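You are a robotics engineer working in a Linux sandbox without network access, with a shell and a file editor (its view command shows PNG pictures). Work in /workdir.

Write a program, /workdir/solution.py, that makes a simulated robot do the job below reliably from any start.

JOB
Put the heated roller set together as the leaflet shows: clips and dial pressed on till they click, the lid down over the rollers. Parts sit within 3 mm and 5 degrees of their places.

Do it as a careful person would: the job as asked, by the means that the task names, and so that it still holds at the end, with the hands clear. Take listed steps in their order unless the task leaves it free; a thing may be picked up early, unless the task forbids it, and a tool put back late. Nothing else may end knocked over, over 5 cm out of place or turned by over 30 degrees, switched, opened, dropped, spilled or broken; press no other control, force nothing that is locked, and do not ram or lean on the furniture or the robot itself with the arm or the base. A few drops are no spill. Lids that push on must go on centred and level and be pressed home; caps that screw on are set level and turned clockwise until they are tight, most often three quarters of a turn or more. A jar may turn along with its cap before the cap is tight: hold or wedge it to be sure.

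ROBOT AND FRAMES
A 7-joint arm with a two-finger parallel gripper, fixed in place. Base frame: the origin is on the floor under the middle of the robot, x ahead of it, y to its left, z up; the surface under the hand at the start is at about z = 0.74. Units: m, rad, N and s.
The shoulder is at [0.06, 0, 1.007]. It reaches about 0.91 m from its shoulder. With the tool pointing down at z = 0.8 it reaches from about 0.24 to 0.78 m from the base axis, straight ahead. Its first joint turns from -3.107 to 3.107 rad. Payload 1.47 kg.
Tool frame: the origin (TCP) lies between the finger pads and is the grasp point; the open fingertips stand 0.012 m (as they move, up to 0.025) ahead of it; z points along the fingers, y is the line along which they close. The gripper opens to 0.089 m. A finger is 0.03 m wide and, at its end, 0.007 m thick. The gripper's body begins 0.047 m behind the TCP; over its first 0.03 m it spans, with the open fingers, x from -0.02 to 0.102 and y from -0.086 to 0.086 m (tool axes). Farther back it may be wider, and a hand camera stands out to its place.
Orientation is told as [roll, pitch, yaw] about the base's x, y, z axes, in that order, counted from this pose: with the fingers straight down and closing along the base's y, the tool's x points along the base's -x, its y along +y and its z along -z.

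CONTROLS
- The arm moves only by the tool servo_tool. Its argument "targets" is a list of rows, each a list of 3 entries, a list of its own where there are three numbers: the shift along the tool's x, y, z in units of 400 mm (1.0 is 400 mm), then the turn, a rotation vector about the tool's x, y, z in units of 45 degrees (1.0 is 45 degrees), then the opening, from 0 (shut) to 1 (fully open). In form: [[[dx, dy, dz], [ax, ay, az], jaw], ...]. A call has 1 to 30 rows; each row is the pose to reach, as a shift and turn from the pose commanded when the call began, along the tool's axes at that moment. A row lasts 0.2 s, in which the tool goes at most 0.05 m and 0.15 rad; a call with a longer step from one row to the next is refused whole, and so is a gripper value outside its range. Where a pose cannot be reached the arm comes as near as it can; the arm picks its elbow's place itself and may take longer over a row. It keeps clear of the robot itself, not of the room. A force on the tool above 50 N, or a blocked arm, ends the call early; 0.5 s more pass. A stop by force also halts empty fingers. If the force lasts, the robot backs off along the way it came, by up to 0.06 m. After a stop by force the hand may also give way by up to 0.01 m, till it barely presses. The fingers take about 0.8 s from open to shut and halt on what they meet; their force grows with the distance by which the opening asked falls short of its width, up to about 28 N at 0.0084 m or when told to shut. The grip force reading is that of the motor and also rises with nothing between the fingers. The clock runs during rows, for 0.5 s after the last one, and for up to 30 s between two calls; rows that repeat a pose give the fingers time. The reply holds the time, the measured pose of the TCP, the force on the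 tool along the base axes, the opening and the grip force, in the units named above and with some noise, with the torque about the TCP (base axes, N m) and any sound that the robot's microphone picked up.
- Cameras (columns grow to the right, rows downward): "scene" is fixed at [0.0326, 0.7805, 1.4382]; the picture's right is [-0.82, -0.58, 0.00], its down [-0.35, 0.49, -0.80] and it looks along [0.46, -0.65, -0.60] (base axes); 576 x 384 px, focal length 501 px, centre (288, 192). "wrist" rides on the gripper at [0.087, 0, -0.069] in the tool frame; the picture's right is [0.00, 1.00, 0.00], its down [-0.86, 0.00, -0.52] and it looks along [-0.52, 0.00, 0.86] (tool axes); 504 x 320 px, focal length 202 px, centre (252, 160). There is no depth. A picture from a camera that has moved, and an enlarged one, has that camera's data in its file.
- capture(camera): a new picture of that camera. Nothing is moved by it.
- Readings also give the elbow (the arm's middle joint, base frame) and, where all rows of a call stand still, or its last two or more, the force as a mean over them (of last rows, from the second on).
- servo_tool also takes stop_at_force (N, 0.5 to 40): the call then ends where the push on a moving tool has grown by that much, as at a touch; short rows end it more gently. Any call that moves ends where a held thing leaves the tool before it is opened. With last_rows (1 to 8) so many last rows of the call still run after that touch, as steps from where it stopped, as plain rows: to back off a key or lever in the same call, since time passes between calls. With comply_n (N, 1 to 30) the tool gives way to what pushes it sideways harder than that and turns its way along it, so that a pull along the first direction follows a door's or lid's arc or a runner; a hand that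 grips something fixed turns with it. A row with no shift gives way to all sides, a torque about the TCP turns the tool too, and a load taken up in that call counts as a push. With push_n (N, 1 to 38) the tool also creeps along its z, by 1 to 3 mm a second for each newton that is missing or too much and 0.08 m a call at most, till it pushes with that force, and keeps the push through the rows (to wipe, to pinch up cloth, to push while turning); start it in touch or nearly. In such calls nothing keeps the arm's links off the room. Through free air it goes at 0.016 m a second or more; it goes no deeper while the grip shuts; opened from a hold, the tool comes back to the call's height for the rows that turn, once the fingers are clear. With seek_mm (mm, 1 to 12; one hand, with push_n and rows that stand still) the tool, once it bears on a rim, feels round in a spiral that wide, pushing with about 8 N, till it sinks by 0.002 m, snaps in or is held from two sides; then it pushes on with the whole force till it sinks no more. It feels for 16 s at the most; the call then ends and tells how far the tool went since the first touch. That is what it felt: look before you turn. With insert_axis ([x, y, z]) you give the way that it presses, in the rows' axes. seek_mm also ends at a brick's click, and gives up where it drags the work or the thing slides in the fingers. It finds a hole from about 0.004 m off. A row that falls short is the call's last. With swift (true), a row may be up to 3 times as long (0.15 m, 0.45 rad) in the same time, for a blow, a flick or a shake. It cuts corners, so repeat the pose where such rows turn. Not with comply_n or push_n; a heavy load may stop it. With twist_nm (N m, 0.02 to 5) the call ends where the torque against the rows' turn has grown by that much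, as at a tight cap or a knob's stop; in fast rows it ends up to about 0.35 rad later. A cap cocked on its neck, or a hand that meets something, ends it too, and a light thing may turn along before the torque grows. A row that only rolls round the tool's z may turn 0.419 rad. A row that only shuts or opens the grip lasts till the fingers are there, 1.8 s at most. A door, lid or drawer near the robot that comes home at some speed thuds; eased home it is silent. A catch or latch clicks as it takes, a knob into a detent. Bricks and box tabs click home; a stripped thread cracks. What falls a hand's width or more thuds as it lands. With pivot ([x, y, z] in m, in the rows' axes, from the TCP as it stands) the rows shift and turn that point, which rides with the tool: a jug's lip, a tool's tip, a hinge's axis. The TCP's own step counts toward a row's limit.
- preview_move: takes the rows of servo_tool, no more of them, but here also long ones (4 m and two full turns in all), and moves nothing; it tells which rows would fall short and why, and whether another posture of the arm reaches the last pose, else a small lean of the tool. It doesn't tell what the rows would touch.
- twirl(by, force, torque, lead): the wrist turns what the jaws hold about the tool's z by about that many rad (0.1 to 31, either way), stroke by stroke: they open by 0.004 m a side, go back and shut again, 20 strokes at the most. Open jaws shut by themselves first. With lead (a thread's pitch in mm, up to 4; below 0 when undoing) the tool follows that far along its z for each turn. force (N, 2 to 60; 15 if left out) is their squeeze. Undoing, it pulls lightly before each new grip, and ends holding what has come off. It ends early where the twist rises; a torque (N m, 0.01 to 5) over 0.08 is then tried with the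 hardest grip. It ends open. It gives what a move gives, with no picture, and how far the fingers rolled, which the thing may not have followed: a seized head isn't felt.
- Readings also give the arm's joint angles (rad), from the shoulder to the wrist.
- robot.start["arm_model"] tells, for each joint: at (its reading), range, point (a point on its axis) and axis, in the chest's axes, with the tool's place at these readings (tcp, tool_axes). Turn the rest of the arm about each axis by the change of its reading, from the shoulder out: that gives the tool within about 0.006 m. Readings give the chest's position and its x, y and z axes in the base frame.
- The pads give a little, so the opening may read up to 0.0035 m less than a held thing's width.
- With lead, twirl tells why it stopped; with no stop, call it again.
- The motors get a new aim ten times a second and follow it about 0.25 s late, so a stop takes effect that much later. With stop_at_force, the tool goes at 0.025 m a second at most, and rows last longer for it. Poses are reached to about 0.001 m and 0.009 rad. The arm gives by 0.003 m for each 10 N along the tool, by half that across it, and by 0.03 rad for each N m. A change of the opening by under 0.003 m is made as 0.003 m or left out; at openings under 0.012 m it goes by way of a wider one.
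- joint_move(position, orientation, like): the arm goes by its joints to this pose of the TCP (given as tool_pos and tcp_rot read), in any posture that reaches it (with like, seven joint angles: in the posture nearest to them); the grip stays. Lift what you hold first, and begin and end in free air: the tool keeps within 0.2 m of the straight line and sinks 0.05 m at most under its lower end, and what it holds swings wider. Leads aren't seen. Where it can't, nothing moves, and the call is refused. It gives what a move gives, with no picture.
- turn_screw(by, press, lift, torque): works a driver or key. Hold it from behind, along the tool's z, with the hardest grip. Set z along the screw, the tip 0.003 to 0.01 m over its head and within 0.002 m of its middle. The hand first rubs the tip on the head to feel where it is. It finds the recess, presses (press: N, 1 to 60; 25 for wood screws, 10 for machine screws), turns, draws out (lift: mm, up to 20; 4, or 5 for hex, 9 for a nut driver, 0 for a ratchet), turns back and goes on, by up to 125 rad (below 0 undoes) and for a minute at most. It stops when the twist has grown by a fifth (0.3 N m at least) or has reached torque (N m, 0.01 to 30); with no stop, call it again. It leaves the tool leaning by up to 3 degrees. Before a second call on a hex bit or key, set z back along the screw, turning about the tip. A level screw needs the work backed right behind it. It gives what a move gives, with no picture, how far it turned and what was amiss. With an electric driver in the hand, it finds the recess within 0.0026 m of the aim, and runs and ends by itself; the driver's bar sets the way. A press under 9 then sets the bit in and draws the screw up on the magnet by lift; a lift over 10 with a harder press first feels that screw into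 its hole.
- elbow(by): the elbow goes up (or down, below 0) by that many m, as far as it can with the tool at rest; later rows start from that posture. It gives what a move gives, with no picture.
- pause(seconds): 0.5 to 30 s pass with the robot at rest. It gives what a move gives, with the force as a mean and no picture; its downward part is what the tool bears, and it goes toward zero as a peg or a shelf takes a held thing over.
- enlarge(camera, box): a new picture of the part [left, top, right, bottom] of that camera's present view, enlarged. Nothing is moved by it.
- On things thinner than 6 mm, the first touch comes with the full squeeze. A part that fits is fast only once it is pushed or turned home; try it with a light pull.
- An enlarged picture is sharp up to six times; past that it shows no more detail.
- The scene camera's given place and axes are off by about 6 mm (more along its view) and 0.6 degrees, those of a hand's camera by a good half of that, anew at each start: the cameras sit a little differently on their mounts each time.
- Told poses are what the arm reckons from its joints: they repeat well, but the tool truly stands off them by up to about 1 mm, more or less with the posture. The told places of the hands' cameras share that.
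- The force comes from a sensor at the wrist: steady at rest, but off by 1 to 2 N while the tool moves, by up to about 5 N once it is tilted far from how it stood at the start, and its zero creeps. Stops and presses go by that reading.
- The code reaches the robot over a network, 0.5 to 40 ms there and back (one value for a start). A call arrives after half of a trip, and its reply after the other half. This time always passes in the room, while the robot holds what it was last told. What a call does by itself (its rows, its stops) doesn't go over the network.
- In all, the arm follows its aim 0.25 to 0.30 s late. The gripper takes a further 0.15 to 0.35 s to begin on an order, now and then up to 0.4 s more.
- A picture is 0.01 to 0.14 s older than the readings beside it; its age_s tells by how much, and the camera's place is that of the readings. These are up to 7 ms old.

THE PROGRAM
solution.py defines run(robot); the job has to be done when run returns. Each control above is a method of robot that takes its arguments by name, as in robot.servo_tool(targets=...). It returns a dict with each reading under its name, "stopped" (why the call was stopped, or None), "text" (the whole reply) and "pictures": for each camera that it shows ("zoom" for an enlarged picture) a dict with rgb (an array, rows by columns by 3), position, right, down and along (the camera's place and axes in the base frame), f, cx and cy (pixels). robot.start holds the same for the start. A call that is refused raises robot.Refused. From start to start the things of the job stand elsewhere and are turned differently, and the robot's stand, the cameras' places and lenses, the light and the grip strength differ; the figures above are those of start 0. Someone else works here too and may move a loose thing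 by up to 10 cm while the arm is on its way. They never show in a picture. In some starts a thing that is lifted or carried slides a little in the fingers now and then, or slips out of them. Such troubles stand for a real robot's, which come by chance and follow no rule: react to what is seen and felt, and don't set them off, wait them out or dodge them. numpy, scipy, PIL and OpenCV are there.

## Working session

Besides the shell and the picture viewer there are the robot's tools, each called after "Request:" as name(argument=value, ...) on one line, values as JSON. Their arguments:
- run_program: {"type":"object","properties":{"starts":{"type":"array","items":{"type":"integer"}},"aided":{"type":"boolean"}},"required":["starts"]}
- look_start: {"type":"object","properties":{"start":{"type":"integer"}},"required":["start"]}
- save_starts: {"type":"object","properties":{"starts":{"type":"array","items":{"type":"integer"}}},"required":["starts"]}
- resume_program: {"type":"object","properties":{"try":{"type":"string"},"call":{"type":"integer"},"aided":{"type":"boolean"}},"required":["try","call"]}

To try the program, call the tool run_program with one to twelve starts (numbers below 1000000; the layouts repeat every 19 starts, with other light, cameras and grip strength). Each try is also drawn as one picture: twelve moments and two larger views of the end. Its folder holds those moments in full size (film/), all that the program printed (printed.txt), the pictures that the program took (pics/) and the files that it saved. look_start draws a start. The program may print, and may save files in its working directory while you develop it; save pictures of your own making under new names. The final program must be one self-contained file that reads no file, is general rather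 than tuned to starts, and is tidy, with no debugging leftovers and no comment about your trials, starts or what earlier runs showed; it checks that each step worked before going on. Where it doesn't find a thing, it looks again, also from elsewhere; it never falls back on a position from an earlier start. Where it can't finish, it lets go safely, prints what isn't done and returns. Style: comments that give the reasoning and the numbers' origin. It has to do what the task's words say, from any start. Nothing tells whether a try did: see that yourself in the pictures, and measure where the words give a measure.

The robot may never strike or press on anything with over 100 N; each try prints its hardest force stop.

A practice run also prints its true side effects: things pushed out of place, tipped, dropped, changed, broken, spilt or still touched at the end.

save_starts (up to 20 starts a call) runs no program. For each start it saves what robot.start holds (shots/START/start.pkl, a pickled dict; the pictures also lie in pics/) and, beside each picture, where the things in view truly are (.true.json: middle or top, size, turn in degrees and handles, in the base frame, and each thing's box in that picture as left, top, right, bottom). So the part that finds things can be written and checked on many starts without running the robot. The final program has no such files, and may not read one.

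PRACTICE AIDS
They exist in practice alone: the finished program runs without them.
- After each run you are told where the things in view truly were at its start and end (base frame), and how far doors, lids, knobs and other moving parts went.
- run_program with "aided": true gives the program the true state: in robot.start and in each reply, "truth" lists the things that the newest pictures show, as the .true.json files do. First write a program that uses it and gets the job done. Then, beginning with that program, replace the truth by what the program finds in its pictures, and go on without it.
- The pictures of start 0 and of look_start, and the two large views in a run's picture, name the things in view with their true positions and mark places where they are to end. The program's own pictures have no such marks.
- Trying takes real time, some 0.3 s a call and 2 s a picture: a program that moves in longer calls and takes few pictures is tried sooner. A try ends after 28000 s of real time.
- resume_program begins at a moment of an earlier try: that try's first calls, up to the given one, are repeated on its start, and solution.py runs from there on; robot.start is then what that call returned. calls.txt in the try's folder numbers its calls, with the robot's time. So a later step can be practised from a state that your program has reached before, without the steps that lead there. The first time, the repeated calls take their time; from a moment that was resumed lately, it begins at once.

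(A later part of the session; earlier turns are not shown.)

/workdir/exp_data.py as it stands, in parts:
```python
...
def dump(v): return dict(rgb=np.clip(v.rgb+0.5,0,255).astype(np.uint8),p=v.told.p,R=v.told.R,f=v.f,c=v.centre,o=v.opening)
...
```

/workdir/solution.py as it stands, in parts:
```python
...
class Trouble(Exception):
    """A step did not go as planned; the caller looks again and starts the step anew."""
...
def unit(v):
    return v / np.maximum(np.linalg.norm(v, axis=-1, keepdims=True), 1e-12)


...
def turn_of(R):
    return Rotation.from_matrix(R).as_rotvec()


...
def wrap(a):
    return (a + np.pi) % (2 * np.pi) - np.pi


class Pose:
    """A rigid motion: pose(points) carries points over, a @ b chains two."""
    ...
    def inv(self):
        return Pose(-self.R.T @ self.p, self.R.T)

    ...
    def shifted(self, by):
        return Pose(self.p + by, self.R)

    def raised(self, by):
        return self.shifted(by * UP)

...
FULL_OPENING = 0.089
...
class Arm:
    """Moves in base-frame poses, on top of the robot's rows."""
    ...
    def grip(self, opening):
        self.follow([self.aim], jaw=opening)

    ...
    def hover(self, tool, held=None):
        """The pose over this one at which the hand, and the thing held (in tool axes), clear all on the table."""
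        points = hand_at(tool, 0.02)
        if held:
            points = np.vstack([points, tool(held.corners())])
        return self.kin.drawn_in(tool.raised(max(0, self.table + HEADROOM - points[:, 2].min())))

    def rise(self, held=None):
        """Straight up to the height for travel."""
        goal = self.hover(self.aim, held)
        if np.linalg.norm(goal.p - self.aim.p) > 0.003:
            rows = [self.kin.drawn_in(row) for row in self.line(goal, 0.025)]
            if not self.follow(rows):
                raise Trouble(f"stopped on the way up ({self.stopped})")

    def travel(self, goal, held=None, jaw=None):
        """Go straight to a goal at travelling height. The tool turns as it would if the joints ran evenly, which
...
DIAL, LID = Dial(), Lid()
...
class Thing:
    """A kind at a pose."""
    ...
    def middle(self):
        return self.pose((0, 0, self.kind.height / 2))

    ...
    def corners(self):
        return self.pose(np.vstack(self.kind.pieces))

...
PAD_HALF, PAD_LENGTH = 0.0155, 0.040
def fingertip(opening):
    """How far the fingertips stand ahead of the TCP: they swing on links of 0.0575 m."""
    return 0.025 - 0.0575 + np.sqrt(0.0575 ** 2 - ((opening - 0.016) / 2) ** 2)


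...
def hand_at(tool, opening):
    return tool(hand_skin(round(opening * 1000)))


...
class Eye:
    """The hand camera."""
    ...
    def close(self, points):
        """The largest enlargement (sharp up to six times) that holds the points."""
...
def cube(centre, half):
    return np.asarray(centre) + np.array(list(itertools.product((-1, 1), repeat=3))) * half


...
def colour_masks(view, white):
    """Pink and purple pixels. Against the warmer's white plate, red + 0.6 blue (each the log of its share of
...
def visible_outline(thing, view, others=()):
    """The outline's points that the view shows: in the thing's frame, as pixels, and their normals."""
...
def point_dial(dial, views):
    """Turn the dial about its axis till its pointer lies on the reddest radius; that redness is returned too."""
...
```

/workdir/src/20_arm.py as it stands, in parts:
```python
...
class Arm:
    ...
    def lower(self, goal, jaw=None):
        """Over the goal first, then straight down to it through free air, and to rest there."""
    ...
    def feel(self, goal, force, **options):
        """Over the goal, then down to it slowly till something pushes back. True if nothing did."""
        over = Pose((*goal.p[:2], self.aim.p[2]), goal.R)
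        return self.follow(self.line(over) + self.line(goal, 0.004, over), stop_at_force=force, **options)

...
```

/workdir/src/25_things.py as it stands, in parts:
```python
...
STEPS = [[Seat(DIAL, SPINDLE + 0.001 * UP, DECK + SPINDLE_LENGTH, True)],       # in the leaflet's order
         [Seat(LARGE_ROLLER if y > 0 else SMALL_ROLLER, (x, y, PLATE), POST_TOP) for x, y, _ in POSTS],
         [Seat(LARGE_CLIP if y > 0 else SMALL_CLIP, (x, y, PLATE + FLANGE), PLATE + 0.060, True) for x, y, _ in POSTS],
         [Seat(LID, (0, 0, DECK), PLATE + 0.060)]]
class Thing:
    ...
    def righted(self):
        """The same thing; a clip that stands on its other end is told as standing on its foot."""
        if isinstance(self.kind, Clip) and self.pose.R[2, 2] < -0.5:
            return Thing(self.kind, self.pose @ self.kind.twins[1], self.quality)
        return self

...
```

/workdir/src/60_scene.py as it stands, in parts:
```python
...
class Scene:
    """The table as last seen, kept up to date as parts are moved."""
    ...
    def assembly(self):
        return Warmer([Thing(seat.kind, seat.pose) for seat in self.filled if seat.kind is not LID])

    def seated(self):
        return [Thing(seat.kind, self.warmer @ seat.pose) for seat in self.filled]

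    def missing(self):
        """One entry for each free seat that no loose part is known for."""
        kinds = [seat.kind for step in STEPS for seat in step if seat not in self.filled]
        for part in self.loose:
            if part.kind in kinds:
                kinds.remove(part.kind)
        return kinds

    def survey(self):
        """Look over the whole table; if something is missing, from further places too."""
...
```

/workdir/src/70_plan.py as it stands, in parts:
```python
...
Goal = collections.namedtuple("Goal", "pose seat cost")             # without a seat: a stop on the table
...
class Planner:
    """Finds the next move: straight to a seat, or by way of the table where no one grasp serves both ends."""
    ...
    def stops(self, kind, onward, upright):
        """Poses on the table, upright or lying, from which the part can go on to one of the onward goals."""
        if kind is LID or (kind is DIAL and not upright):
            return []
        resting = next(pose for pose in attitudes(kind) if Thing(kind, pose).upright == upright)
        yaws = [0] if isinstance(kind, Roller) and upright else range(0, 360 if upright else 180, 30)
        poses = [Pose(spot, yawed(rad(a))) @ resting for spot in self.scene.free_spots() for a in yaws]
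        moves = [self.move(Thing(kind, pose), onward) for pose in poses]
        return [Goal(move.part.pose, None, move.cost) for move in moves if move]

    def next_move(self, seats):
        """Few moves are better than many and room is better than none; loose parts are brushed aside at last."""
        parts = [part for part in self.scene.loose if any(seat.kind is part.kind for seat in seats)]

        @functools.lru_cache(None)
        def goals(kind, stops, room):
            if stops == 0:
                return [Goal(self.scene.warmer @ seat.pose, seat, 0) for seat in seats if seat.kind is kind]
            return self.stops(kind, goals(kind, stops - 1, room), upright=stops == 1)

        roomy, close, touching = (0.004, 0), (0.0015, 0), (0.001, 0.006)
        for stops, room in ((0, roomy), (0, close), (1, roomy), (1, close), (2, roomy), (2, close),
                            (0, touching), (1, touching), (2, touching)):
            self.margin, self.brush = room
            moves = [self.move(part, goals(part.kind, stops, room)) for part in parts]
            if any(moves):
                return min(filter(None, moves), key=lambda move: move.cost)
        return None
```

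```bash
cd /workdir; python3 - <<'E'
s=open('src/70_plan.py').read()
a=s.index('    def next_move')
s=s[:a]+'''    def next_move(self, seats):
        """Each stop on the table counts as much as an awkward pose. Room is better than none, and loose parts
        are brushed aside only when nothing else is left."""
        parts = [part for part in self.scene.loose if any(seat.kind is part.kind for seat in seats)]
        for self.margin, self.brush in ((0.004, 0), (0.0015, 0), (0.001, 0.006)):
            goals = {seat.kind: [Goal(self.scene.warmer @ s.pose, s, 0) for s in seats if s.kind is seat.kind] for seat in seats}
            moves = []
            for stops in range(3):
                if stops:
                    goals = {kind: self.stops(kind, onward, upright=stops == 1) for kind, onward in goals.items()}
                moves += filter(None, [self.move(part, goals[part.kind]) for part in parts])
                if any(move.cost < 1.5 * (stops + 1) for move in moves):
                    break
            if moves:
                return min(moves, key=lambda move: move.cost)
        return None
'''
s=s.replace("Goal(move.part.pose, None, move.cost)","Goal(move.part.pose, None, move.cost + 0.7)")
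open('src/70_plan.py','w').write(s)
E
cat > src/80_job.py <<'E'


# ---------------------------------------------------------------- the job

class Job:
    def __init__(self, robot):
        self.arm = Arm(robot)
        self.eye = Eye(self.arm)
        self.scene = Scene(self.arm, self.eye)
        self.failed = []                        # tool poses that went wrong; the planner tries others first
        self.move = None
        self.held = None                        # the part in the fingers, in tool axes

    # ---- close looks

    def refit(self, guesses, view, spread, others=(), axes=np.eye(3)):
        """The best fit from some guesses, each tried by its colour's border first and by edges alone."""
        kind = guesses[0].kind
        masks = [colour_masks(view, self.scene.white)[kind.colour]] if kind.colour else None
        found = []
        for guess in guesses:
            for reaches in ((0.007, 0.005, 0.003, 0.0015, 0.001, 0.0006), (0.002, 0.0015, 0.001, 0.0006)):
                thing = fit(guess, [view], spread, reaches, others, masks, axes, guesses[0].pose)
                if kind is DIAL:
                    thing = fit(point_dial(thing, [view])[0], [view], spread, (0.001, 0.0006, 0.0006), others, None, axes)
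                found.append(thing)
        return max(found, key=lambda thing: thing.quality)

    def look_at(self, part):
        """Measure a part from close by; it may have been moved since it was last seen."""
        view = self.eye.close(np.vstack([cube(corner, 0.012) for corner in part.corners()]))
        others = [thing for thing in self.scene.loose + self.scene.seated()
                  if np.linalg.norm(thing.middle - part.middle) > 0.001]
        seen = self.refit([part], view, (0.004, 0.004, 0.002, 0.03, 0.03, 0.15), others)
        if seen.quality < 0.45:
            raise Trouble(f"the {part.kind.name} is not where it was")
        return seen

    def look_in_hand(self):
        """Measure how the part sits in the fingers. The pads centre it and square it, but let it slide along them,
        turn about their closing line and roll about its own axis."""
        self.check_grip()
        view = self.eye.close(self.arm.pose(np.vstack([cube(corner, 0.008) for corner in self.held.corners()])))
        part, closing = Thing(self.held.kind, self.arm.pose @ self.held.pose), self.arm.pose.R[:, 1]
        along = part.pose.R[:, 2] if abs(part.pose.R[:, 2] @ closing) < 0.7 else part.pose.R[:, 1]
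        across = unit(np.cross(closing, along))
        guesses = [Thing(part.kind, part.pose.raised(-sag)) for sag in (0, 0.006)]
        seen = self.refit(guesses, view, (0.001, 0.003, 0.003, 0.1, 0.15, 0.015),
                          axes=np.c_[closing, np.cross(across, closing), across])
        if seen.quality < 0.4:
            raise Trouble(f"the {part.kind.name} does not sit in the fingers as it should")
        self.held = Thing(part.kind, self.arm.pose.inv() @ seen.pose)

    def look_at_warmer(self, seat):
        """Measure the warmer round a seat. The same camera has just measured the part from the same place, so
        the errors of arm and camera drop out between the two."""
        scene = self.scene
        half = (0.13, 0.08, 0) if seat.kind is LID else (0.07, 0.07, 0)
        view = self.eye.close(scene.warmer(cube((*seat.pose.p[:2], 0.07), half)))
        held = [Thing(self.held.kind, self.arm.pose @ self.held.pose)]
        seen = fit(Thing(scene.assembly(), scene.warmer), [view], (0.003, 0.003, 0.001, 1e-4, 1e-4, 0.02),
                   (0.004, 0.002, 0.0015, 0.001), held)
        if seen.quality < 0.45:
            raise Trouble("the warmer is not where it was")
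        scene.warmer = seen.pose

    # ---- taking and setting down

    def check_grip(self):
        if self.arm.opening < self.move.grasp.width - 0.006:
            name, self.held = self.held.kind.name, None
            raise Trouble(f"the {name} is not in the fingers")

    def take(self):
        arm, move = self.arm, self.move
        arm.travel(arm.hover(move.part.pose @ move.grasp.tool), jaw=FULL_OPENING)
        part = self.look_at(move.part)
        self.move = move._replace(part=part)
        tool = part.pose @ move.grasp.tool
        over_it = part.corners()[:, 2].max() + 0.008 - hand_at(tool, move.opening)[:, 2].min()
        arm.lower(tool.raised(over_it), jaw=move.opening)
        if not arm.feel(tool, 6) and arm.pose.p[2] > tool.p[2] + 0.004:
            self.failed.append(tool)
            raise Trouble(f"the fingers met something on the way to the {part.kind.name}")
        grasp = arm.pose.inv() @ part.pose
        arm.grip(0)
        if abs(arm.opening - move.grasp.width) > 0.005:
            self.failed.append(tool)
            arm.grip(max(arm.opening + 0.008, move.opening))
            raise Trouble(f"the fingers did not close on the {part.kind.name} alone")
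        self.held = Thing(part.kind, grasp.shifted((0, -Thing(part.kind, grasp).middle[1], 0)) if part.kind is not LID else grasp)
        self.scene.loose.remove(move.part)
        arm.rise(self.held)
        self.check_grip()

    def carry(self, pose):
        self.arm.travel(self.arm.hover(pose @ self.held.pose.inv(), self.held), self.held)
        self.look_in_hand()

    def let_go(self, opening):
        self.held = None
        self.arm.grip(opening)
        self.arm.rise()

    def set_down(self, pose, opening):
        """Onto the table or a board, by touch."""
        arm, kind = self.arm, self.held.kind
        tool = pose @ self.held.pose.inv()
        arm.lower(tool.raised(0.012))
        self.check_grip()
        arm.feel(tool.raised(-0.006), 3)
        self.let_go(opening)
        self.scene.loose.append(Thing(kind, pose).righted())

    # ---- seating

    def height_over(self, pose):
        """How far the held part is over that pose, if it has not slid in the fingers."""
        return (self.arm.pose @ self.held.pose).p[2] - pose.p[2]

    def slide_on(self, seat, twin):
        """Bring the part down onto its seat; if it catches on the way, lift it, measure again and retry."""
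        arm = self.arm
        for _ in range(4):
            self.look_at_warmer(seat)
            pose = self.scene.warmer @ seat.pose @ twin
            tool = pose @ self.held.pose.inv()
            arm.lower(tool.raised(seat.mouth - seat.pose.p[2] + 0.006))
            self.check_grip()
            arm.feel(tool.raised(-0.004), 8)
            self.check_grip()
            if self.height_over(pose) < 0.005:
                return tool
            arm.rise(self.held)
            self.look_in_hand()
        raise Trouble(f"the {seat.kind.name} does not go on")

    def press_with_fingertips(self, seat, tool):
        """A part slides in the fingers at about the force that clicks it home, so the tips push on its top."""
        arm, kind = self.arm, seat.kind
        opening = 0.004 if kind is DIAL else 2 * kind.radius - 0.0046       # 0.6 mm clear of the roller each side
        top = (self.scene.warmer @ seat.pose)((0, 0, kind.height))
        down = -tool.R[2, 0] if abs(tool.R[2, 0]) > 0.1 else 0              # leaning pads touch with a corner
        tool = Pose(top - tool.R @ (np.sign(down) * (PAD_HALF - 0.001), 0, fingertip(opening)), tool.R)
        arm.lower(tool.raised(0.02), jaw=opening)
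        arm.feel(tool.raised(-0.014), 32)
        arm.rise()

    def seat(self):
        arm, goal = self.arm, self.move.goal
        seat = goal.seat
        twin = (self.scene.warmer @ seat.pose).inv() @ goal.pose
        arm.clicked = False
        tool = self.slide_on(seat, twin)
        if seat.clicks and not arm.clicked and arm.feel(tool.raised(-0.011), 28):
            arm.move(arm.pose)                  # take the spring out of the arm before the fingers open
        self.let_go(self.move.release)
        for _ in range(3):
            if seat.clicks and not arm.clicked:
                self.press_with_fingertips(seat, tool)
        self.scene.filled.append(seat)
        self.verify(seat)

    def verify(self, seat):
        expected = Thing(seat.kind, self.scene.warmer @ seat.pose)
        seen = self.look_at(expected)
        miss = expected.pose.inv() @ seen.pose
        print(f"{seat.kind.name}: off by {np.round(miss.p * 1000, 1)} mm, {np.round(np.degrees(turn_of(miss.R)), 1)} deg, click {self.arm.clicked}")

    # ---- the whole

    def work(self):
        """Go on from the present state; any Trouble leads back here, to a fresh look at the table."""
        self.arm.rise(self.held)
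        if self.held:
            self.arm.travel(self.arm.hover(self.move.part.pose @ self.held.pose.inv(), self.held), self.held)
            self.set_down(self.move.part.pose, self.move.opening)
        self.scene.survey()
        for step in STEPS:
            while seats := [seat for seat in step if seat not in self.scene.filled]:
                self.move = Planner(self.scene, self.failed).next_move(seats)
                if self.move is None:
                    raise Trouble(f"no {seats[0].kind.name} can be taken")
                self.take()
                self.carry(self.move.goal.pose)
                if self.move.goal.seat:
                    self.seat()
                else:
                    self.set_down(self.move.goal.pose, self.move.release)


def run(robot):
    job = Job(robot)
    for _ in range(4):
        try:
            job.work()
            print("done")
            return
        except Trouble as trouble:
            print(f"Looking again: {trouble}.")
            if job.held and job.arm.opening < 0.005:
                job.held = None
    print("not done")
E
cat > debug.py <<'E'


# ======================================================== DEBUG HARNESS (never in the final file)
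import time as _time, traceback as _tb, pickle as _pk
np.set_printoptions(precision=4, suppress=True, linewidth=200)
_LOG = open('log.txt', 'w'); _N = [0]; _TRUTH = []; _CALLS = [0]; _LAST = [None]
def _log(*a):
    _LOG.write(f'[{_CALLS[0]}] ' + ' '.join(str(x) for x in a) + '\n'); _LOG.flush()
_print = print
def print(*a):
    _log('PRINT', *a)
    if 'off by' not in str(a[0]): _print(*a)
def _draw(view, things, tag):
    im = np.clip(view.rgb, 0, 255).astype(np.uint8).copy()
    im[~view.open] = im[~view.open] // 2 + np.array([0, 0, 40], np.uint8)
    for t in things:
        for u in visible_outline(t, view)[1]: cv2.circle(im, tuple(np.round(u).astype(int).tolist()), 0, (0, 255, 0), -1)
    cv2.putText(im, f'{_CALLS[0]} {tag}', (3, 14), 0, 0.5, (255, 255, 0), 1)
    cv2.imwrite(f'v{_CALLS[0]:04d}.jpg', im[..., ::-1], [1, 92])
def _dump(v): return dict(rgb=np.clip(v.rgb + 0.5, 0, 255).astype(np.uint8), p=v.told.p, R=v.told.R, f=v.f, c=v.centre, o=v.opening)
def _ang(T): return 'L%.0f tw%.0f' % (np.degrees(np.arccos(min(1, -T.R[2, 2]))), np.degrees(wrap(T.yaw - np.arctan2(T.p[1], T.p[0] - .06))))
def _diff(a, b): return f'{np.round((a.middle - b.middle) * 1000, 1)}mm {np.round(np.degrees(turn_of(a.pose.R @ b.pose.R.T)), 1)}deg'
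_refit = Job.refit
def _refit2(self, guesses, view, spread, others=(), axes=np.eye(3)):
    r = _refit(self, guesses, view, spread, others, axes); where = 'hand' if self.held else 'look'
    _log(f'  {where} {r.kind.name} q{r.quality:.2f}', _diff(r, guesses[0]), r.middle); _draw(view, [r], f'{where} q{r.quality:.2f}')
    _pk.dump(dict(view=_dump(view), mount=(self.eye.mount.p, self.eye.mount.R), white=self.scene.white, kind=r.kind.name, guess=(guesses[0].pose.p, guesses[0].pose.R), where=where,
                  others=[(o.kind.name, o.pose.p, o.pose.R) for o in others], truth=list(_TRUTH)), open(f'r{_CALLS[0]:04d}.pkl', 'wb'))
    return r
Job.refit = _refit2
_fit = fit
def fit(thing, views, *a, **k):
    r = _fit(thing, views, *a, **k)
    if isinstance(thing.kind, Warmer):
        _log(f'  warmer q{r.quality:.2f}', _diff(r, thing), r.pose.p, '%.1f' % np.degrees(r.pose.yaw))
        if len(views) == 1: _draw(views[0], [r], f'warmer q{r.quality:.2f}')
    return r
_stock = Scene.take_stock
def _stock2(self, views):
    _stock(self, views); _log('STOCK missing', [k.name for k in self.missing()], 'loose', len(self.loose), 'table %.4f' % self.arm.table, 'mount', self.eye.mount.p, 'minq %.2f' % min([t.quality for t in self.loose], default=1))
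    _pk.dump(dict(survey=[_dump(v) for v in views], mount=(self.eye.mount.p, self.eye.mount.R), warmer=(self.warmer.p, self.warmer.R), table=self.arm.table,
                  filled=[[s in self.filled for s in st] for st in STEPS], loose=[(o.kind.name, o.pose.p, o.pose.R) for o in self.loose]), open(f's{_CALLS[0]:04d}.pkl', 'wb'))
Scene.take_stock = _stock2
_next = Planner.next_move
def _next2(self, seats):
    t = _time.process_time(); m = _next(self, seats)
    if m: _log(f'MOVE {m.part.kind.name} {m.part.middle} cost {m.cost:.1f} m{self.margin} {_ang(m.part.pose @ m.grasp.tool)} w{m.grasp.width:.3f} -> {"seat" if m.goal.seat else "table"} {m.goal.pose.p} up{m.goal.pose.R[2, 2]:.0f} {_ang(m.goal.pose @ m.grasp.tool)} {_time.process_time() - t:.0f}s')
    return m
Planner.next_move = _next2
_feel = Arm.feel
def _feel2(self, goal, force, **o):
    r = _feel(self, goal, force, **o)
    _log(f'  feel {force} free={r} off {np.round((self.pose.p - goal.p) * 1000, 1)} F {np.round(self.force, 1)} o{self.opening:.4f} click={self.clicked}'); return r
Arm.feel = _feel2
_run = run
def run(robot):
    class Spy:
        start = robot.start; Refused = robot.Refused
        def __getattr__(s, n):
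            def f(**k):
                _CALLS[0] += 1
                r = getattr(robot, n)(**k); _LAST[0] = r
                if r.get('truth'): _TRUTH[:] = r['truth']
                if n == 'joint_move': _log('  JOINT_MOVE')
                if r.get('heard') and r['heard'] != 'snap': _log('  HEARD', r['heard'])
                if r.get('stopped') and 'stop_at_force' not in k: _log('  STOPPED', r['stopped'], r.get('ft_force'))
                return r
            return f
    t = _time.time()
    try: _run(Spy())
    except Exception: _log(_tb.format_exc()); _print(_tb.format_exc()[-600:])
    _log('real %.0f cpu %.0f' % (_time.time() - t, _time.process_time()))
E
cat > build.sh <<'E'
#!/bin/bash
# build.sh [final]  -> solution.py
cd /workdir
if [ "$1" = final ]; then cat src/*.py > solution.py; else cat src/*.py debug.py > solution.py; fi
python3 -m py_compile solution.py && wc -l solution.py
E
chmod +x build.sh; ./build.sh
```

```text
1687 solution.py
```

Request:
run_program(starts=[1])

```text
start 1: the program ran to its end; ended at 476 s after 366 calls; force stops 0; side effects: none; picture: runs/012_start1/film.png
truly, at the start (base frame, m): roller warmer middle [0.605, -0.055, 0.786], turned -90.0 degrees; large roller middle [0.528, 0.327, 0.778], turned 175.0 degrees; large roller middle [0.415, 0.075, 0.77], turned -124.0 degrees; large roller middle [0.585, 0.245, 0.778], turned -90.0 degrees; small roller middle [0.411, 0.262, 0.77], turned 171.0 degrees; small roller middle [0.562, 0.173, 0.778], turned -82.0 degrees; small roller middle [0.582, 0.32, 0.778], turned -90.0 degrees; small roller middle [0.757, 0.043, 0.77], turned -140.0 degrees; warmer lid middle [0.7, 0.245, 0.799], turned -90.0 degrees; large roller clip middle [0.54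, -0.399, 0.765], turned 176.0 degrees; large roller clip middle [0.55, -0.45, 0.765], turned -10.0 degrees; large roller clip middle [0.613, -0.348, 0.77], turned -60.0 degrees; small roller clip middle [0.468, -0.299, 0.753], turned -21.0 degrees; small roller clip middle [0.678, -0.249, 0.761], turned 101.0 degrees; small roller clip middle [0.681, -0.433, 0.761], turned -165.0 degrees; small roller clip middle [0.631, -0.26, 0.761], turned -149.0 degrees
truly, at the end (base frame, m): roller warmer middle [0.605, -0.055, 0.786], turned -90.0 degrees; large roller middle [0.528, 0.327, 0.778], turned 175.0 degrees; large roller middle [0.415, 0.075, 0.77], turned -124.0 degrees; large roller middle [0.585, 0.245, 0.778], turned -90.0 degrees; small roller middle [0.411, 0.262, 0.77], turned 171.0 degrees; small roller middle [0.562, 0.173, 0.778], turned -82.0 degrees; small roller middle [0.582, 0.32, 0.778], turned -90.0 degrees; small roller middle [0.757, 0.043, 0.77], turned -140.0 degrees; warmer lid middle [0.7, 0.245, 0.799], turned -90.0 degrees; large roller clip middle [0.54, -0.399, 0.765], turned 176.0 degrees; large roller clip middle [0.55, -0.45, 0.765], turned -10.0 degrees; large roller clip middle [0.613, -0.348, 0.77], turned -60.0 degrees; small roller clip middle [0.468, -0.299, 0.753], turned -21.0 degrees; small roller clip middle [0.678, -0.249, 0.761], turned 101.0 degrees; small roller clip middle [0.681, -0.433, 0.761], turned -165.0 degrees; small roller clip middle [0.631, -0.26, 0.761], turned -149.0 degrees
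Looking again: stopped on the way up (stopped in row 3: the held thing left the tool; the commanded pose is now the measured one).
Looking again: no dial can be taken.
Looking again: no dial can be taken.
Looking again: no dial can be taken.
not done
```

```bash
cd /workdir; ls; ls src; wc -l src/*; ls runs/012_start1 | head -50; cat runs/012_start1/log.txt | cut -c1-220 | head -80
```

```text
__pycache__
base.py
build.sh
cal.pkl
debug.py
dev.py
e1.npy
exp2.py
exp_data.py
meas.py
meas2.py
meas3.py
meas4.py
meas5.py
obs.pkl
pics
runs
shots
solution.py
src
start0
t_all.py
t_cal.py
t_cov.py
t_find.py
t_lid.py
t_pl.py
t_plan.py
t_x.py
tile.py
10_head.py
20_arm.py
25_things.py
30_view.py
40_fit.py
50_find.py
60_scene.py
70_plan.py
80_job.py
   79 src/10_head.py
  197 src/20_arm.py
  310 src/25_things.py
  124 src/30_view.py
  133 src/40_fit.py
  325 src/50_find.py
  121 src/60_scene.py
  123 src/70_plan.py
  203 src/80_job.py
 1615 total
calls.txt
film
film.png
log.txt
pics
printed.txt
r0115.pkl
r0126.pkl
s0070.pkl
s0111.pkl
s0176.pkl
s0213.pkl
s0251.pkl
s0290.pkl
s0326.pkl
s0366.pkl
solution.py
v0115.jpg
v0126.jpg
v0128.jpg
[4]   JOINT_MOVE
[42]   warmer q0.64 [ 0.4  2.  -2.4]mm [-0. -0. -2.]deg [ 0.6284 -0.058   0.7376] -90.0
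[58]   JOINT_MOVE
[64]   JOINT_MOVE
[70] STOCK missing ['large clip'] loose 16 table 0.7409 mount [-0.001   0.0003 -0.0024] minq 0.43
[98]   JOINT_MOVE
[111]   warmer q0.67 [-1.1 -0.  -1. ]mm [-0. -0. -2.]deg [ 0.6269 -0.056   0.7399] -90.0
[111] STOCK missing ['large roller'] loose 15 table 0.7409 mount [-0.001   0.0003 -0.0024] minq 0.55
[111] MOVE dial [ 0.6722 -0.3108  0.7582] cost 0.1 m0.004 L10 tw5 w0.026 -> seat [ 0.5328 -0.141   0.7789] up1 L10 tw-74 0s
[115]   look dial q0.96 [ 0.5  1.  -1.1]mm [0.1 0.4 2.6]deg [ 0.6727 -0.3098  0.7571]
[118]   feel 6 free=True off [ 0.2  0.2 -0.4] F [ 0.3  0.1 -0.1] o0.0401 click=False
[123]   JOINT_MOVE
[126]   hand dial q0.92 [0.6 0.6 0. ]mm [ 0.5  0.1 -0.7]deg [ 0.5339 -0.1406  0.8748]
[128]   warmer q0.78 [0.8 0.8 0.5]mm [ 0.   0.  -0.1]deg [ 0.6277 -0.0552  0.7403] -90.1
[131]   feel 8 free=False off [0.4 0.2 5.2] F [-0.3  0.1  0.3] o0.0258 click=False
[132]   feel 28 free=True off [ 0.6 -0.7  8.3] F [-5.7  1.2 16.7] o0.0258 click=False
[138]   feel 32 free=True off [ 1.4 -0.3 12.4] F [-10.1   1.8  25. ] o0.0000 click=True
[139]   STOPPED stopped in row 3: the held thing left the tool; the commanded pose is now the measured one [0.0, -0.2, -0.3]
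[139] PRINT Looking again: stopped on the way up (stopped in row 3: the held thing left the tool; the commanded pose is now the measured one).
[176]   warmer q0.63 [-1.1 -0.1 -0.9]mm [-0.   0.  -1.9]deg [ 0.6269 -0.0561  0.7399] -89.9
[176] STOCK missing ['dial'] loose 15 table 0.7409 mount [-0.001   0.0003 -0.0024] minq 0.53
[213]   warmer q0.65 [-1.  -0.1 -0.8]mm [-0. -0. -2.]deg [ 0.627  -0.0561  0.7401] -90.0
[213] STOCK missing ['dial', 'large roller'] loose 14 table 0.7409 mount [-0.001   0.0003 -0.0024] minq 0.57
[213] PRINT Looking again: no dial can be taken.
[251]   warmer q0.67 [-1.2  0.1 -1.1]mm [-0.   0.  -1.9]deg [ 0.6268 -0.0559  0.7397] -89.9
[251] STOCK missing ['dial'] loose 15 table 0.7409 mount [-0.001   0.0003 -0.0024] minq 0.50
[290]   warmer q0.65 [-1.1  0.1 -1. ]mm [-0. -0. -2.]deg [ 0.6269 -0.0559  0.7399] -90.0
[290] STOCK missing ['dial'] loose 15 table 0.7409 mount [-0.001   0.0003 -0.0024] minq 0.54
[290] PRINT Looking again: no dial can be taken.
[326]   warmer q0.65 [-1.1 -0.1 -0.9]mm [-0.  -0.  -1.9]deg [ 0.6269 -0.0561  0.7399] -89.9
[326] STOCK missing ['dial', 'large clip'] loose 15 table 0.7409 mount [-0.001   0.0003 -0.0024] minq 0.41
[366]   warmer q0.63 [-0.9 -0.  -0.9]mm [-0. -0. -2.]deg [ 0.6271 -0.056   0.74  ] -90.0
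[366] STOCK missing ['dial'] loose 15 table 0.7409 mount [-0.001   0.0003 -0.0024] minq 0.55
[366] PRINT Looking again: no dial can be taken.
[366] PRINT not done
[366] real 620 cpu 207
```

```bash
cd /workdir; cat src/10_head.py src/20_arm.py
```

```text
"""Put the heated roller set together as its leaflet shows."""
import collections
import functools
import itertools

import cv2
import numpy as np
from scipy.optimize import least_squares
from scipy.spatial.transform import Rotation

rad = np.radians
UP = np.array([0.0, 0.0, 1.0])


class Trouble(Exception):
    """A step did not go as planned; the caller looks again and starts the step anew."""


# ---------------------------------------------------------------- poses

def unit(v):
    return v / np.maximum(np.linalg.norm(v, axis=-1, keepdims=True), 1e-12)


def turn(v):
    """Rotation matrix of a rotation vector."""
    x, y, z = v
    a = np.sqrt(x * x + y * y + z * z)
    if a < 1e-12:
        return np.eye(3)
    K = np.array([[0, -z, y], [z, 0, -x], [-y, x, 0]]) / a
    return np.eye(3) + np.sin(a) * K + (1 - np.cos(a)) * K @ K


def turn_of(R):
    return Rotation.from_matrix(R).as_rotvec()


def yawed(a):
    return turn((0, 0, a))


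def wrap(a):
    return (a + np.pi) % (2 * np.pi) - np.pi


class Pose:
    """A rigid motion: pose(points) carries points over, a @ b chains two."""

    def __init__(self, p=(0, 0, 0), R=None):
        self.p = np.array(p, float)
        self.R = np.eye(3) if R is None else R

    def __call__(self, points):
        return np.asarray(points) @ self.R.T + self.p

    def __matmul__(self, other):
        return Pose(self(other.p), self.R @ other.R)

    def inv(self):
        return Pose(-self.R.T @ self.p, self.R.T)

    def local(self, points):
        return (np.asarray(points) - self.p) @ self.R

    def shifted(self, by):
        return Pose(self.p + by, self.R)

    def raised(self, by):
        return self.shifted(by * UP)

    @property
    def yaw(self):
        return np.arctan2(self.R[1, 0], self.R[0, 0])


def tool_axes(azimuth, lean):
    """The tool with its camera toward the azimuth, the fingers leaning that way (camera on top) by lean."""
    return yawed(azimuth) @ turn((0, -lean, 0)) @ np.diag([1.0, -1.0, -1.0])


# ---------------------------------------------------------------- the arm

FULL_OPENING = 0.089
HEADROOM = 0.125                                # the tallest thing, the lid on its board, is 0.110 m high
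TOOL_AT_ZERO = np.diag([-1.0, 1.0, -1.0])       # the tool's axes at roll = pitch = yaw = 0
CAMERA = Pose((0.087, 0, -0.069),               # the hand camera on the tool: columns right, down, along
              np.array([[0, -0.8544, -0.5196], [1, 0, 0], [0, -0.5196, 0.8544]]))
LOOK_DOWN = np.arctan2(0.5196, 0.8544)          # the lean at which that camera looks straight down


class Kinematics:
    """The arm model that the robot gives at the start."""

    def __init__(self, start):
        model = start["arm_model"]
        chest = Pose(start["chest position"], np.array(start["chest axes"]).T)
        self.at = np.array(model["at"])
        self.low, self.high = np.array(model["range"]).T
        self.points = chest(model["point"])
        self.axes = unit(np.array(model["axis"]) @ chest.R.T)
        self.tool = chest @ Pose(model["tcp"], Rotation.from_matrix(np.array(model["tool_axes"]).T).as_matrix())
        self.shoulder = self.points[1]

    def forward(self, q):
        """The tool's pose, and a point on each joint's axis with that axis."""
        R, t = np.eye(3), np.zeros(3)
        points, axes = np.empty((7, 3)), np.empty((7, 3))
        for i in range(7):
            points[i], axes[i] = R @ self.points[i] + t, R @ self.axes[i]
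            R = R @ turn(self.axes[i] * (q[i] - self.at[i]))
            t = points[i] - R @ self.points[i]
        return Pose(t, R) @ self.tool, points, axes

    def stretch(self, tool):
        """Least distance from shoulder to wrist joint, which lies 0.247 m behind the TCP and 0.076 m aside."""
        d = tool.local(self.shoulder) + (0, 0, 0.247)
        return np.hypot(np.hypot(d[0], d[1]) - 0.076, d[2])

    def reaches(self, tool):
        """Upper arm and forearm add up to 0.649 m; the rest is kept so that the elbow never locks."""
        return self.stretch(tool) < 0.636

    def drawn_in(self, tool):
        """The pose, moved level toward the shoulder as far as it takes to bring it within reach."""
        while self.stretch(tool) > 0.642:
            tool = tool.shifted(0.002 * unit((self.shoulder - tool((0, 0, -0.247))) * (1, 1, 0)))
        return tool

    def solve(self, tool, seed=None):
        """Joint angles for a tool pose, elbow up and clear of the joints' ends, or None."""
        if self.stretch(tool) > 0.643:
            return None
        if seed is None:
            wrist = tool((0, 0, -0.247)) - self.shoulder
            seed = np.array([np.arctan2(wrist[1], wrist[0]), 0.2, 0, 1.8, 0, 1.2, 0])
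            roll = turn_of(self.forward(seed)[0].R.T @ tool.R)[2]
            seed[6] = np.clip(roll, -2.7, 2.7)
        q = np.array(seed, float)
        for step in range(70):
            now, points, axes = self.forward(q)
            miss = np.r_[tool.p - now.p, 0.3 * turn_of(tool.R @ now.R.T)]
            if step > 5 and np.linalg.norm(miss) < 3e-4:
                return q
            J = np.vstack([np.cross(axes, now.p - points).T, 0.3 * axes.T])
            back = J.T @ np.linalg.inv(J @ J.T + 1e-4 * np.eye(6))
            dq = back @ miss
            if step < 15:                       # the spare freedom goes into keeping the elbow on top
                dq += (np.eye(7) - back @ J)[:, 2] * -q[2]
            q = np.clip(q + dq * min(1, 0.4 / max(np.abs(dq).max(), 1e-9)), self.low + 0.25, self.high - 0.25)
        return None


class Arm:
    """Moves in base-frame poses, on top of the robot's rows."""

    def __init__(self, robot):
        self.robot = robot
        self.kin = Kinematics(robot.start)
        self.clicked = False                    # stays set once a click is heard, till the caller clears it
        self.note(robot.start)
        self.aim = self.pose                    # rows count from the pose last commanded, not the one read
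        self.jaw = self.opening
        self.table = 0.74                       # as told; it is measured along with the camera's mount

    def note(self, reply):
        self.pose = Pose(reply["tool_pos"], Rotation.from_euler("xyz", reply["tcp_rot"]).as_matrix() @ TOOL_AT_ZERO)
        self.q = np.array(reply["joint angles"])
        self.opening = reply["opening"]
        self.force = np.array(reply.get("mean force", reply["ft_force"]))
        self.stopped = reply["stopped"]
        self.clicked |= any(word in str(reply.get("heard", "")) for word in ("snap", "click"))

    def follow(self, poses, jaw=None, **options):
        """Run through the poses, one a row. False if the robot stopped on the way."""
        if jaw is not None:
            self.jaw = float(np.clip(jaw, 0, FULL_OPENING))
        for first in range(0, len(poses), 30):
            batch = poses[first:first + 30]
            steps = [self.aim.inv() @ pose for pose in batch]
            rows = [[(s.p / 0.4).tolist(), (turn_of(s.R) / rad(45)).tolist(), self.jaw / FULL_OPENING] for s in steps]
            self.note(self.robot.servo_tool(targets=rows, **options))
            self.aim = self.pose if self.stopped else batch[-1]
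            if self.stopped:
                return False
        return True

    def line(self, goal, step=0.04, start=None):
        """Rows on the straight way to the goal, within the limits of 0.05 m and 0.15 rad a row."""
        start = start or self.aim
        spin = turn_of(start.R.T @ goal.R)
        n = int(max(1, np.ceil(np.linalg.norm(goal.p - start.p) / step), np.ceil(np.linalg.norm(spin) / 0.13)))
        return [Pose(start.p + (goal.p - start.p) * k / n, start.R @ turn(spin * k / n)) for k in range(1, n + 1)]

    def move(self, goal, step=0.04, rest=0, **options):
        return self.follow(self.line(goal, step) + [goal] * rest, **options)

    def grip(self, opening):
        self.follow([self.aim], jaw=opening)

    def settle(self):
        """A call returns while the tool still creeps, and a picture is older than its readings: wait for rest."""
        for _ in range(4):
            before = self.pose
            self.note(self.robot.pause(seconds=0.5))
            if np.linalg.norm(self.pose.p - before.p) < 0.0007:
                break
        self.aim = self.pose                    # in free air; this takes out what stops and sag have left

    def at(self, goal):
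        """Whether the tool got there; poses are reached to about 1 mm and 0.01 rad."""
        miss = goal.inv() @ self.pose
        return np.linalg.norm(miss.p) < 0.004 and np.linalg.norm(turn_of(miss.R)) < 0.04

    def hover(self, tool, held=None):
        """The pose over this one at which the hand, and the thing held (in tool axes), clear all on the table."""
        points = hand_at(tool, 0.02)
        if held:
            points = np.vstack([points, tool(held.corners())])
        return self.kin.drawn_in(tool.raised(max(0, self.table + HEADROOM - points[:, 2].min())))

    def rise(self, held=None):
        """Straight up to the height for travel."""
        goal = self.hover(self.aim, held)
        if np.linalg.norm(goal.p - self.aim.p) > 0.003:
            rows = [self.kin.drawn_in(row) for row in self.line(goal, 0.025)]
            if not self.follow(rows):
                raise Trouble(f"stopped on the way up ({self.stopped})")

    def lower(self, goal, jaw=None):
        """Over the goal first, then straight down to it through free air, and to rest there."""
        over = Pose((*goal.p[:2], max(self.aim.p[2], goal.p[2])), goal.R)
        rows = self.line(self.kin.drawn_in(over), 0.025) + [self.kin.drawn_in(over)]
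        if not self.follow(rows + [self.kin.drawn_in(row) for row in self.line(goal, 0.02, over)], jaw):
            raise Trouble(f"stopped on the way down ({self.stopped})")
        self.settle()
        if not self.at(goal):
            raise Trouble("the arm falls short of the pose")

    def feel(self, goal, force, **options):
        """Over the goal, then down to it slowly till something pushes back. True if nothing did."""
        over = Pose((*goal.p[:2], self.aim.p[2]), goal.R)
        return self.follow(self.line(over) + self.line(goal, 0.004, over), stop_at_force=force, **options)

    def travel(self, goal, held=None, jaw=None):
        """Go straight to a goal at travelling height. The tool turns as it would if the joints ran evenly, which
        keeps the wrist off its ends; should the arm still fall short, it goes the rest by its joints."""
        self.rise(held)
        start, q0, q1 = self.aim, self.q, self.kin.solve(goal)
        if q1 is None:
            raise Trouble("no posture reaches the pose")
        n = int(np.ceil(max(np.linalg.norm(goal.p - start.p) / 0.036, np.abs(q1 - q0).max() / 0.11, 1)))
        rows = [start]
        for k in range(1, n):
            R = self.kin.forward(q0 + (q1 - q0) * k / n)[0].R
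            rows += self.line(self.hover(Pose(start.p + (goal.p - start.p) * k / n, R), held), 0.048, rows[-1])
        rows += self.line(goal, 0.048, rows[-1])
        if not self.follow(rows[1:], jaw):
            raise Trouble(f"stopped on the way ({self.stopped})")
        if not self.at(goal) or np.abs(self.q - q1).max() > 1.0:
            high = self.kin.drawn_in(goal.raised(0.06))         # by its joints the tool may sag 0.05 m
            self.aim = self.pose
            self.move(self.kin.drawn_in(self.aim.raised(0.06)))
            if not (self.swing(high, q1) and self.move(goal) and self.at(goal)):
                raise Trouble("the arm falls short of the pose")

    def swing(self, goal, q):
        """Go by the joints, into the posture nearest to q."""
        angles = Rotation.from_matrix(goal.R @ TOOL_AT_ZERO).as_euler("xyz")
        try:
            self.note(self.robot.joint_move(position=goal.p.tolist(), orientation=angles.tolist(), like=q.tolist()))
        except self.robot.Refused:
            self.aim = self.pose
            return False
        self.aim = self.pose if self.stopped else goal
        return not self.stopped
```

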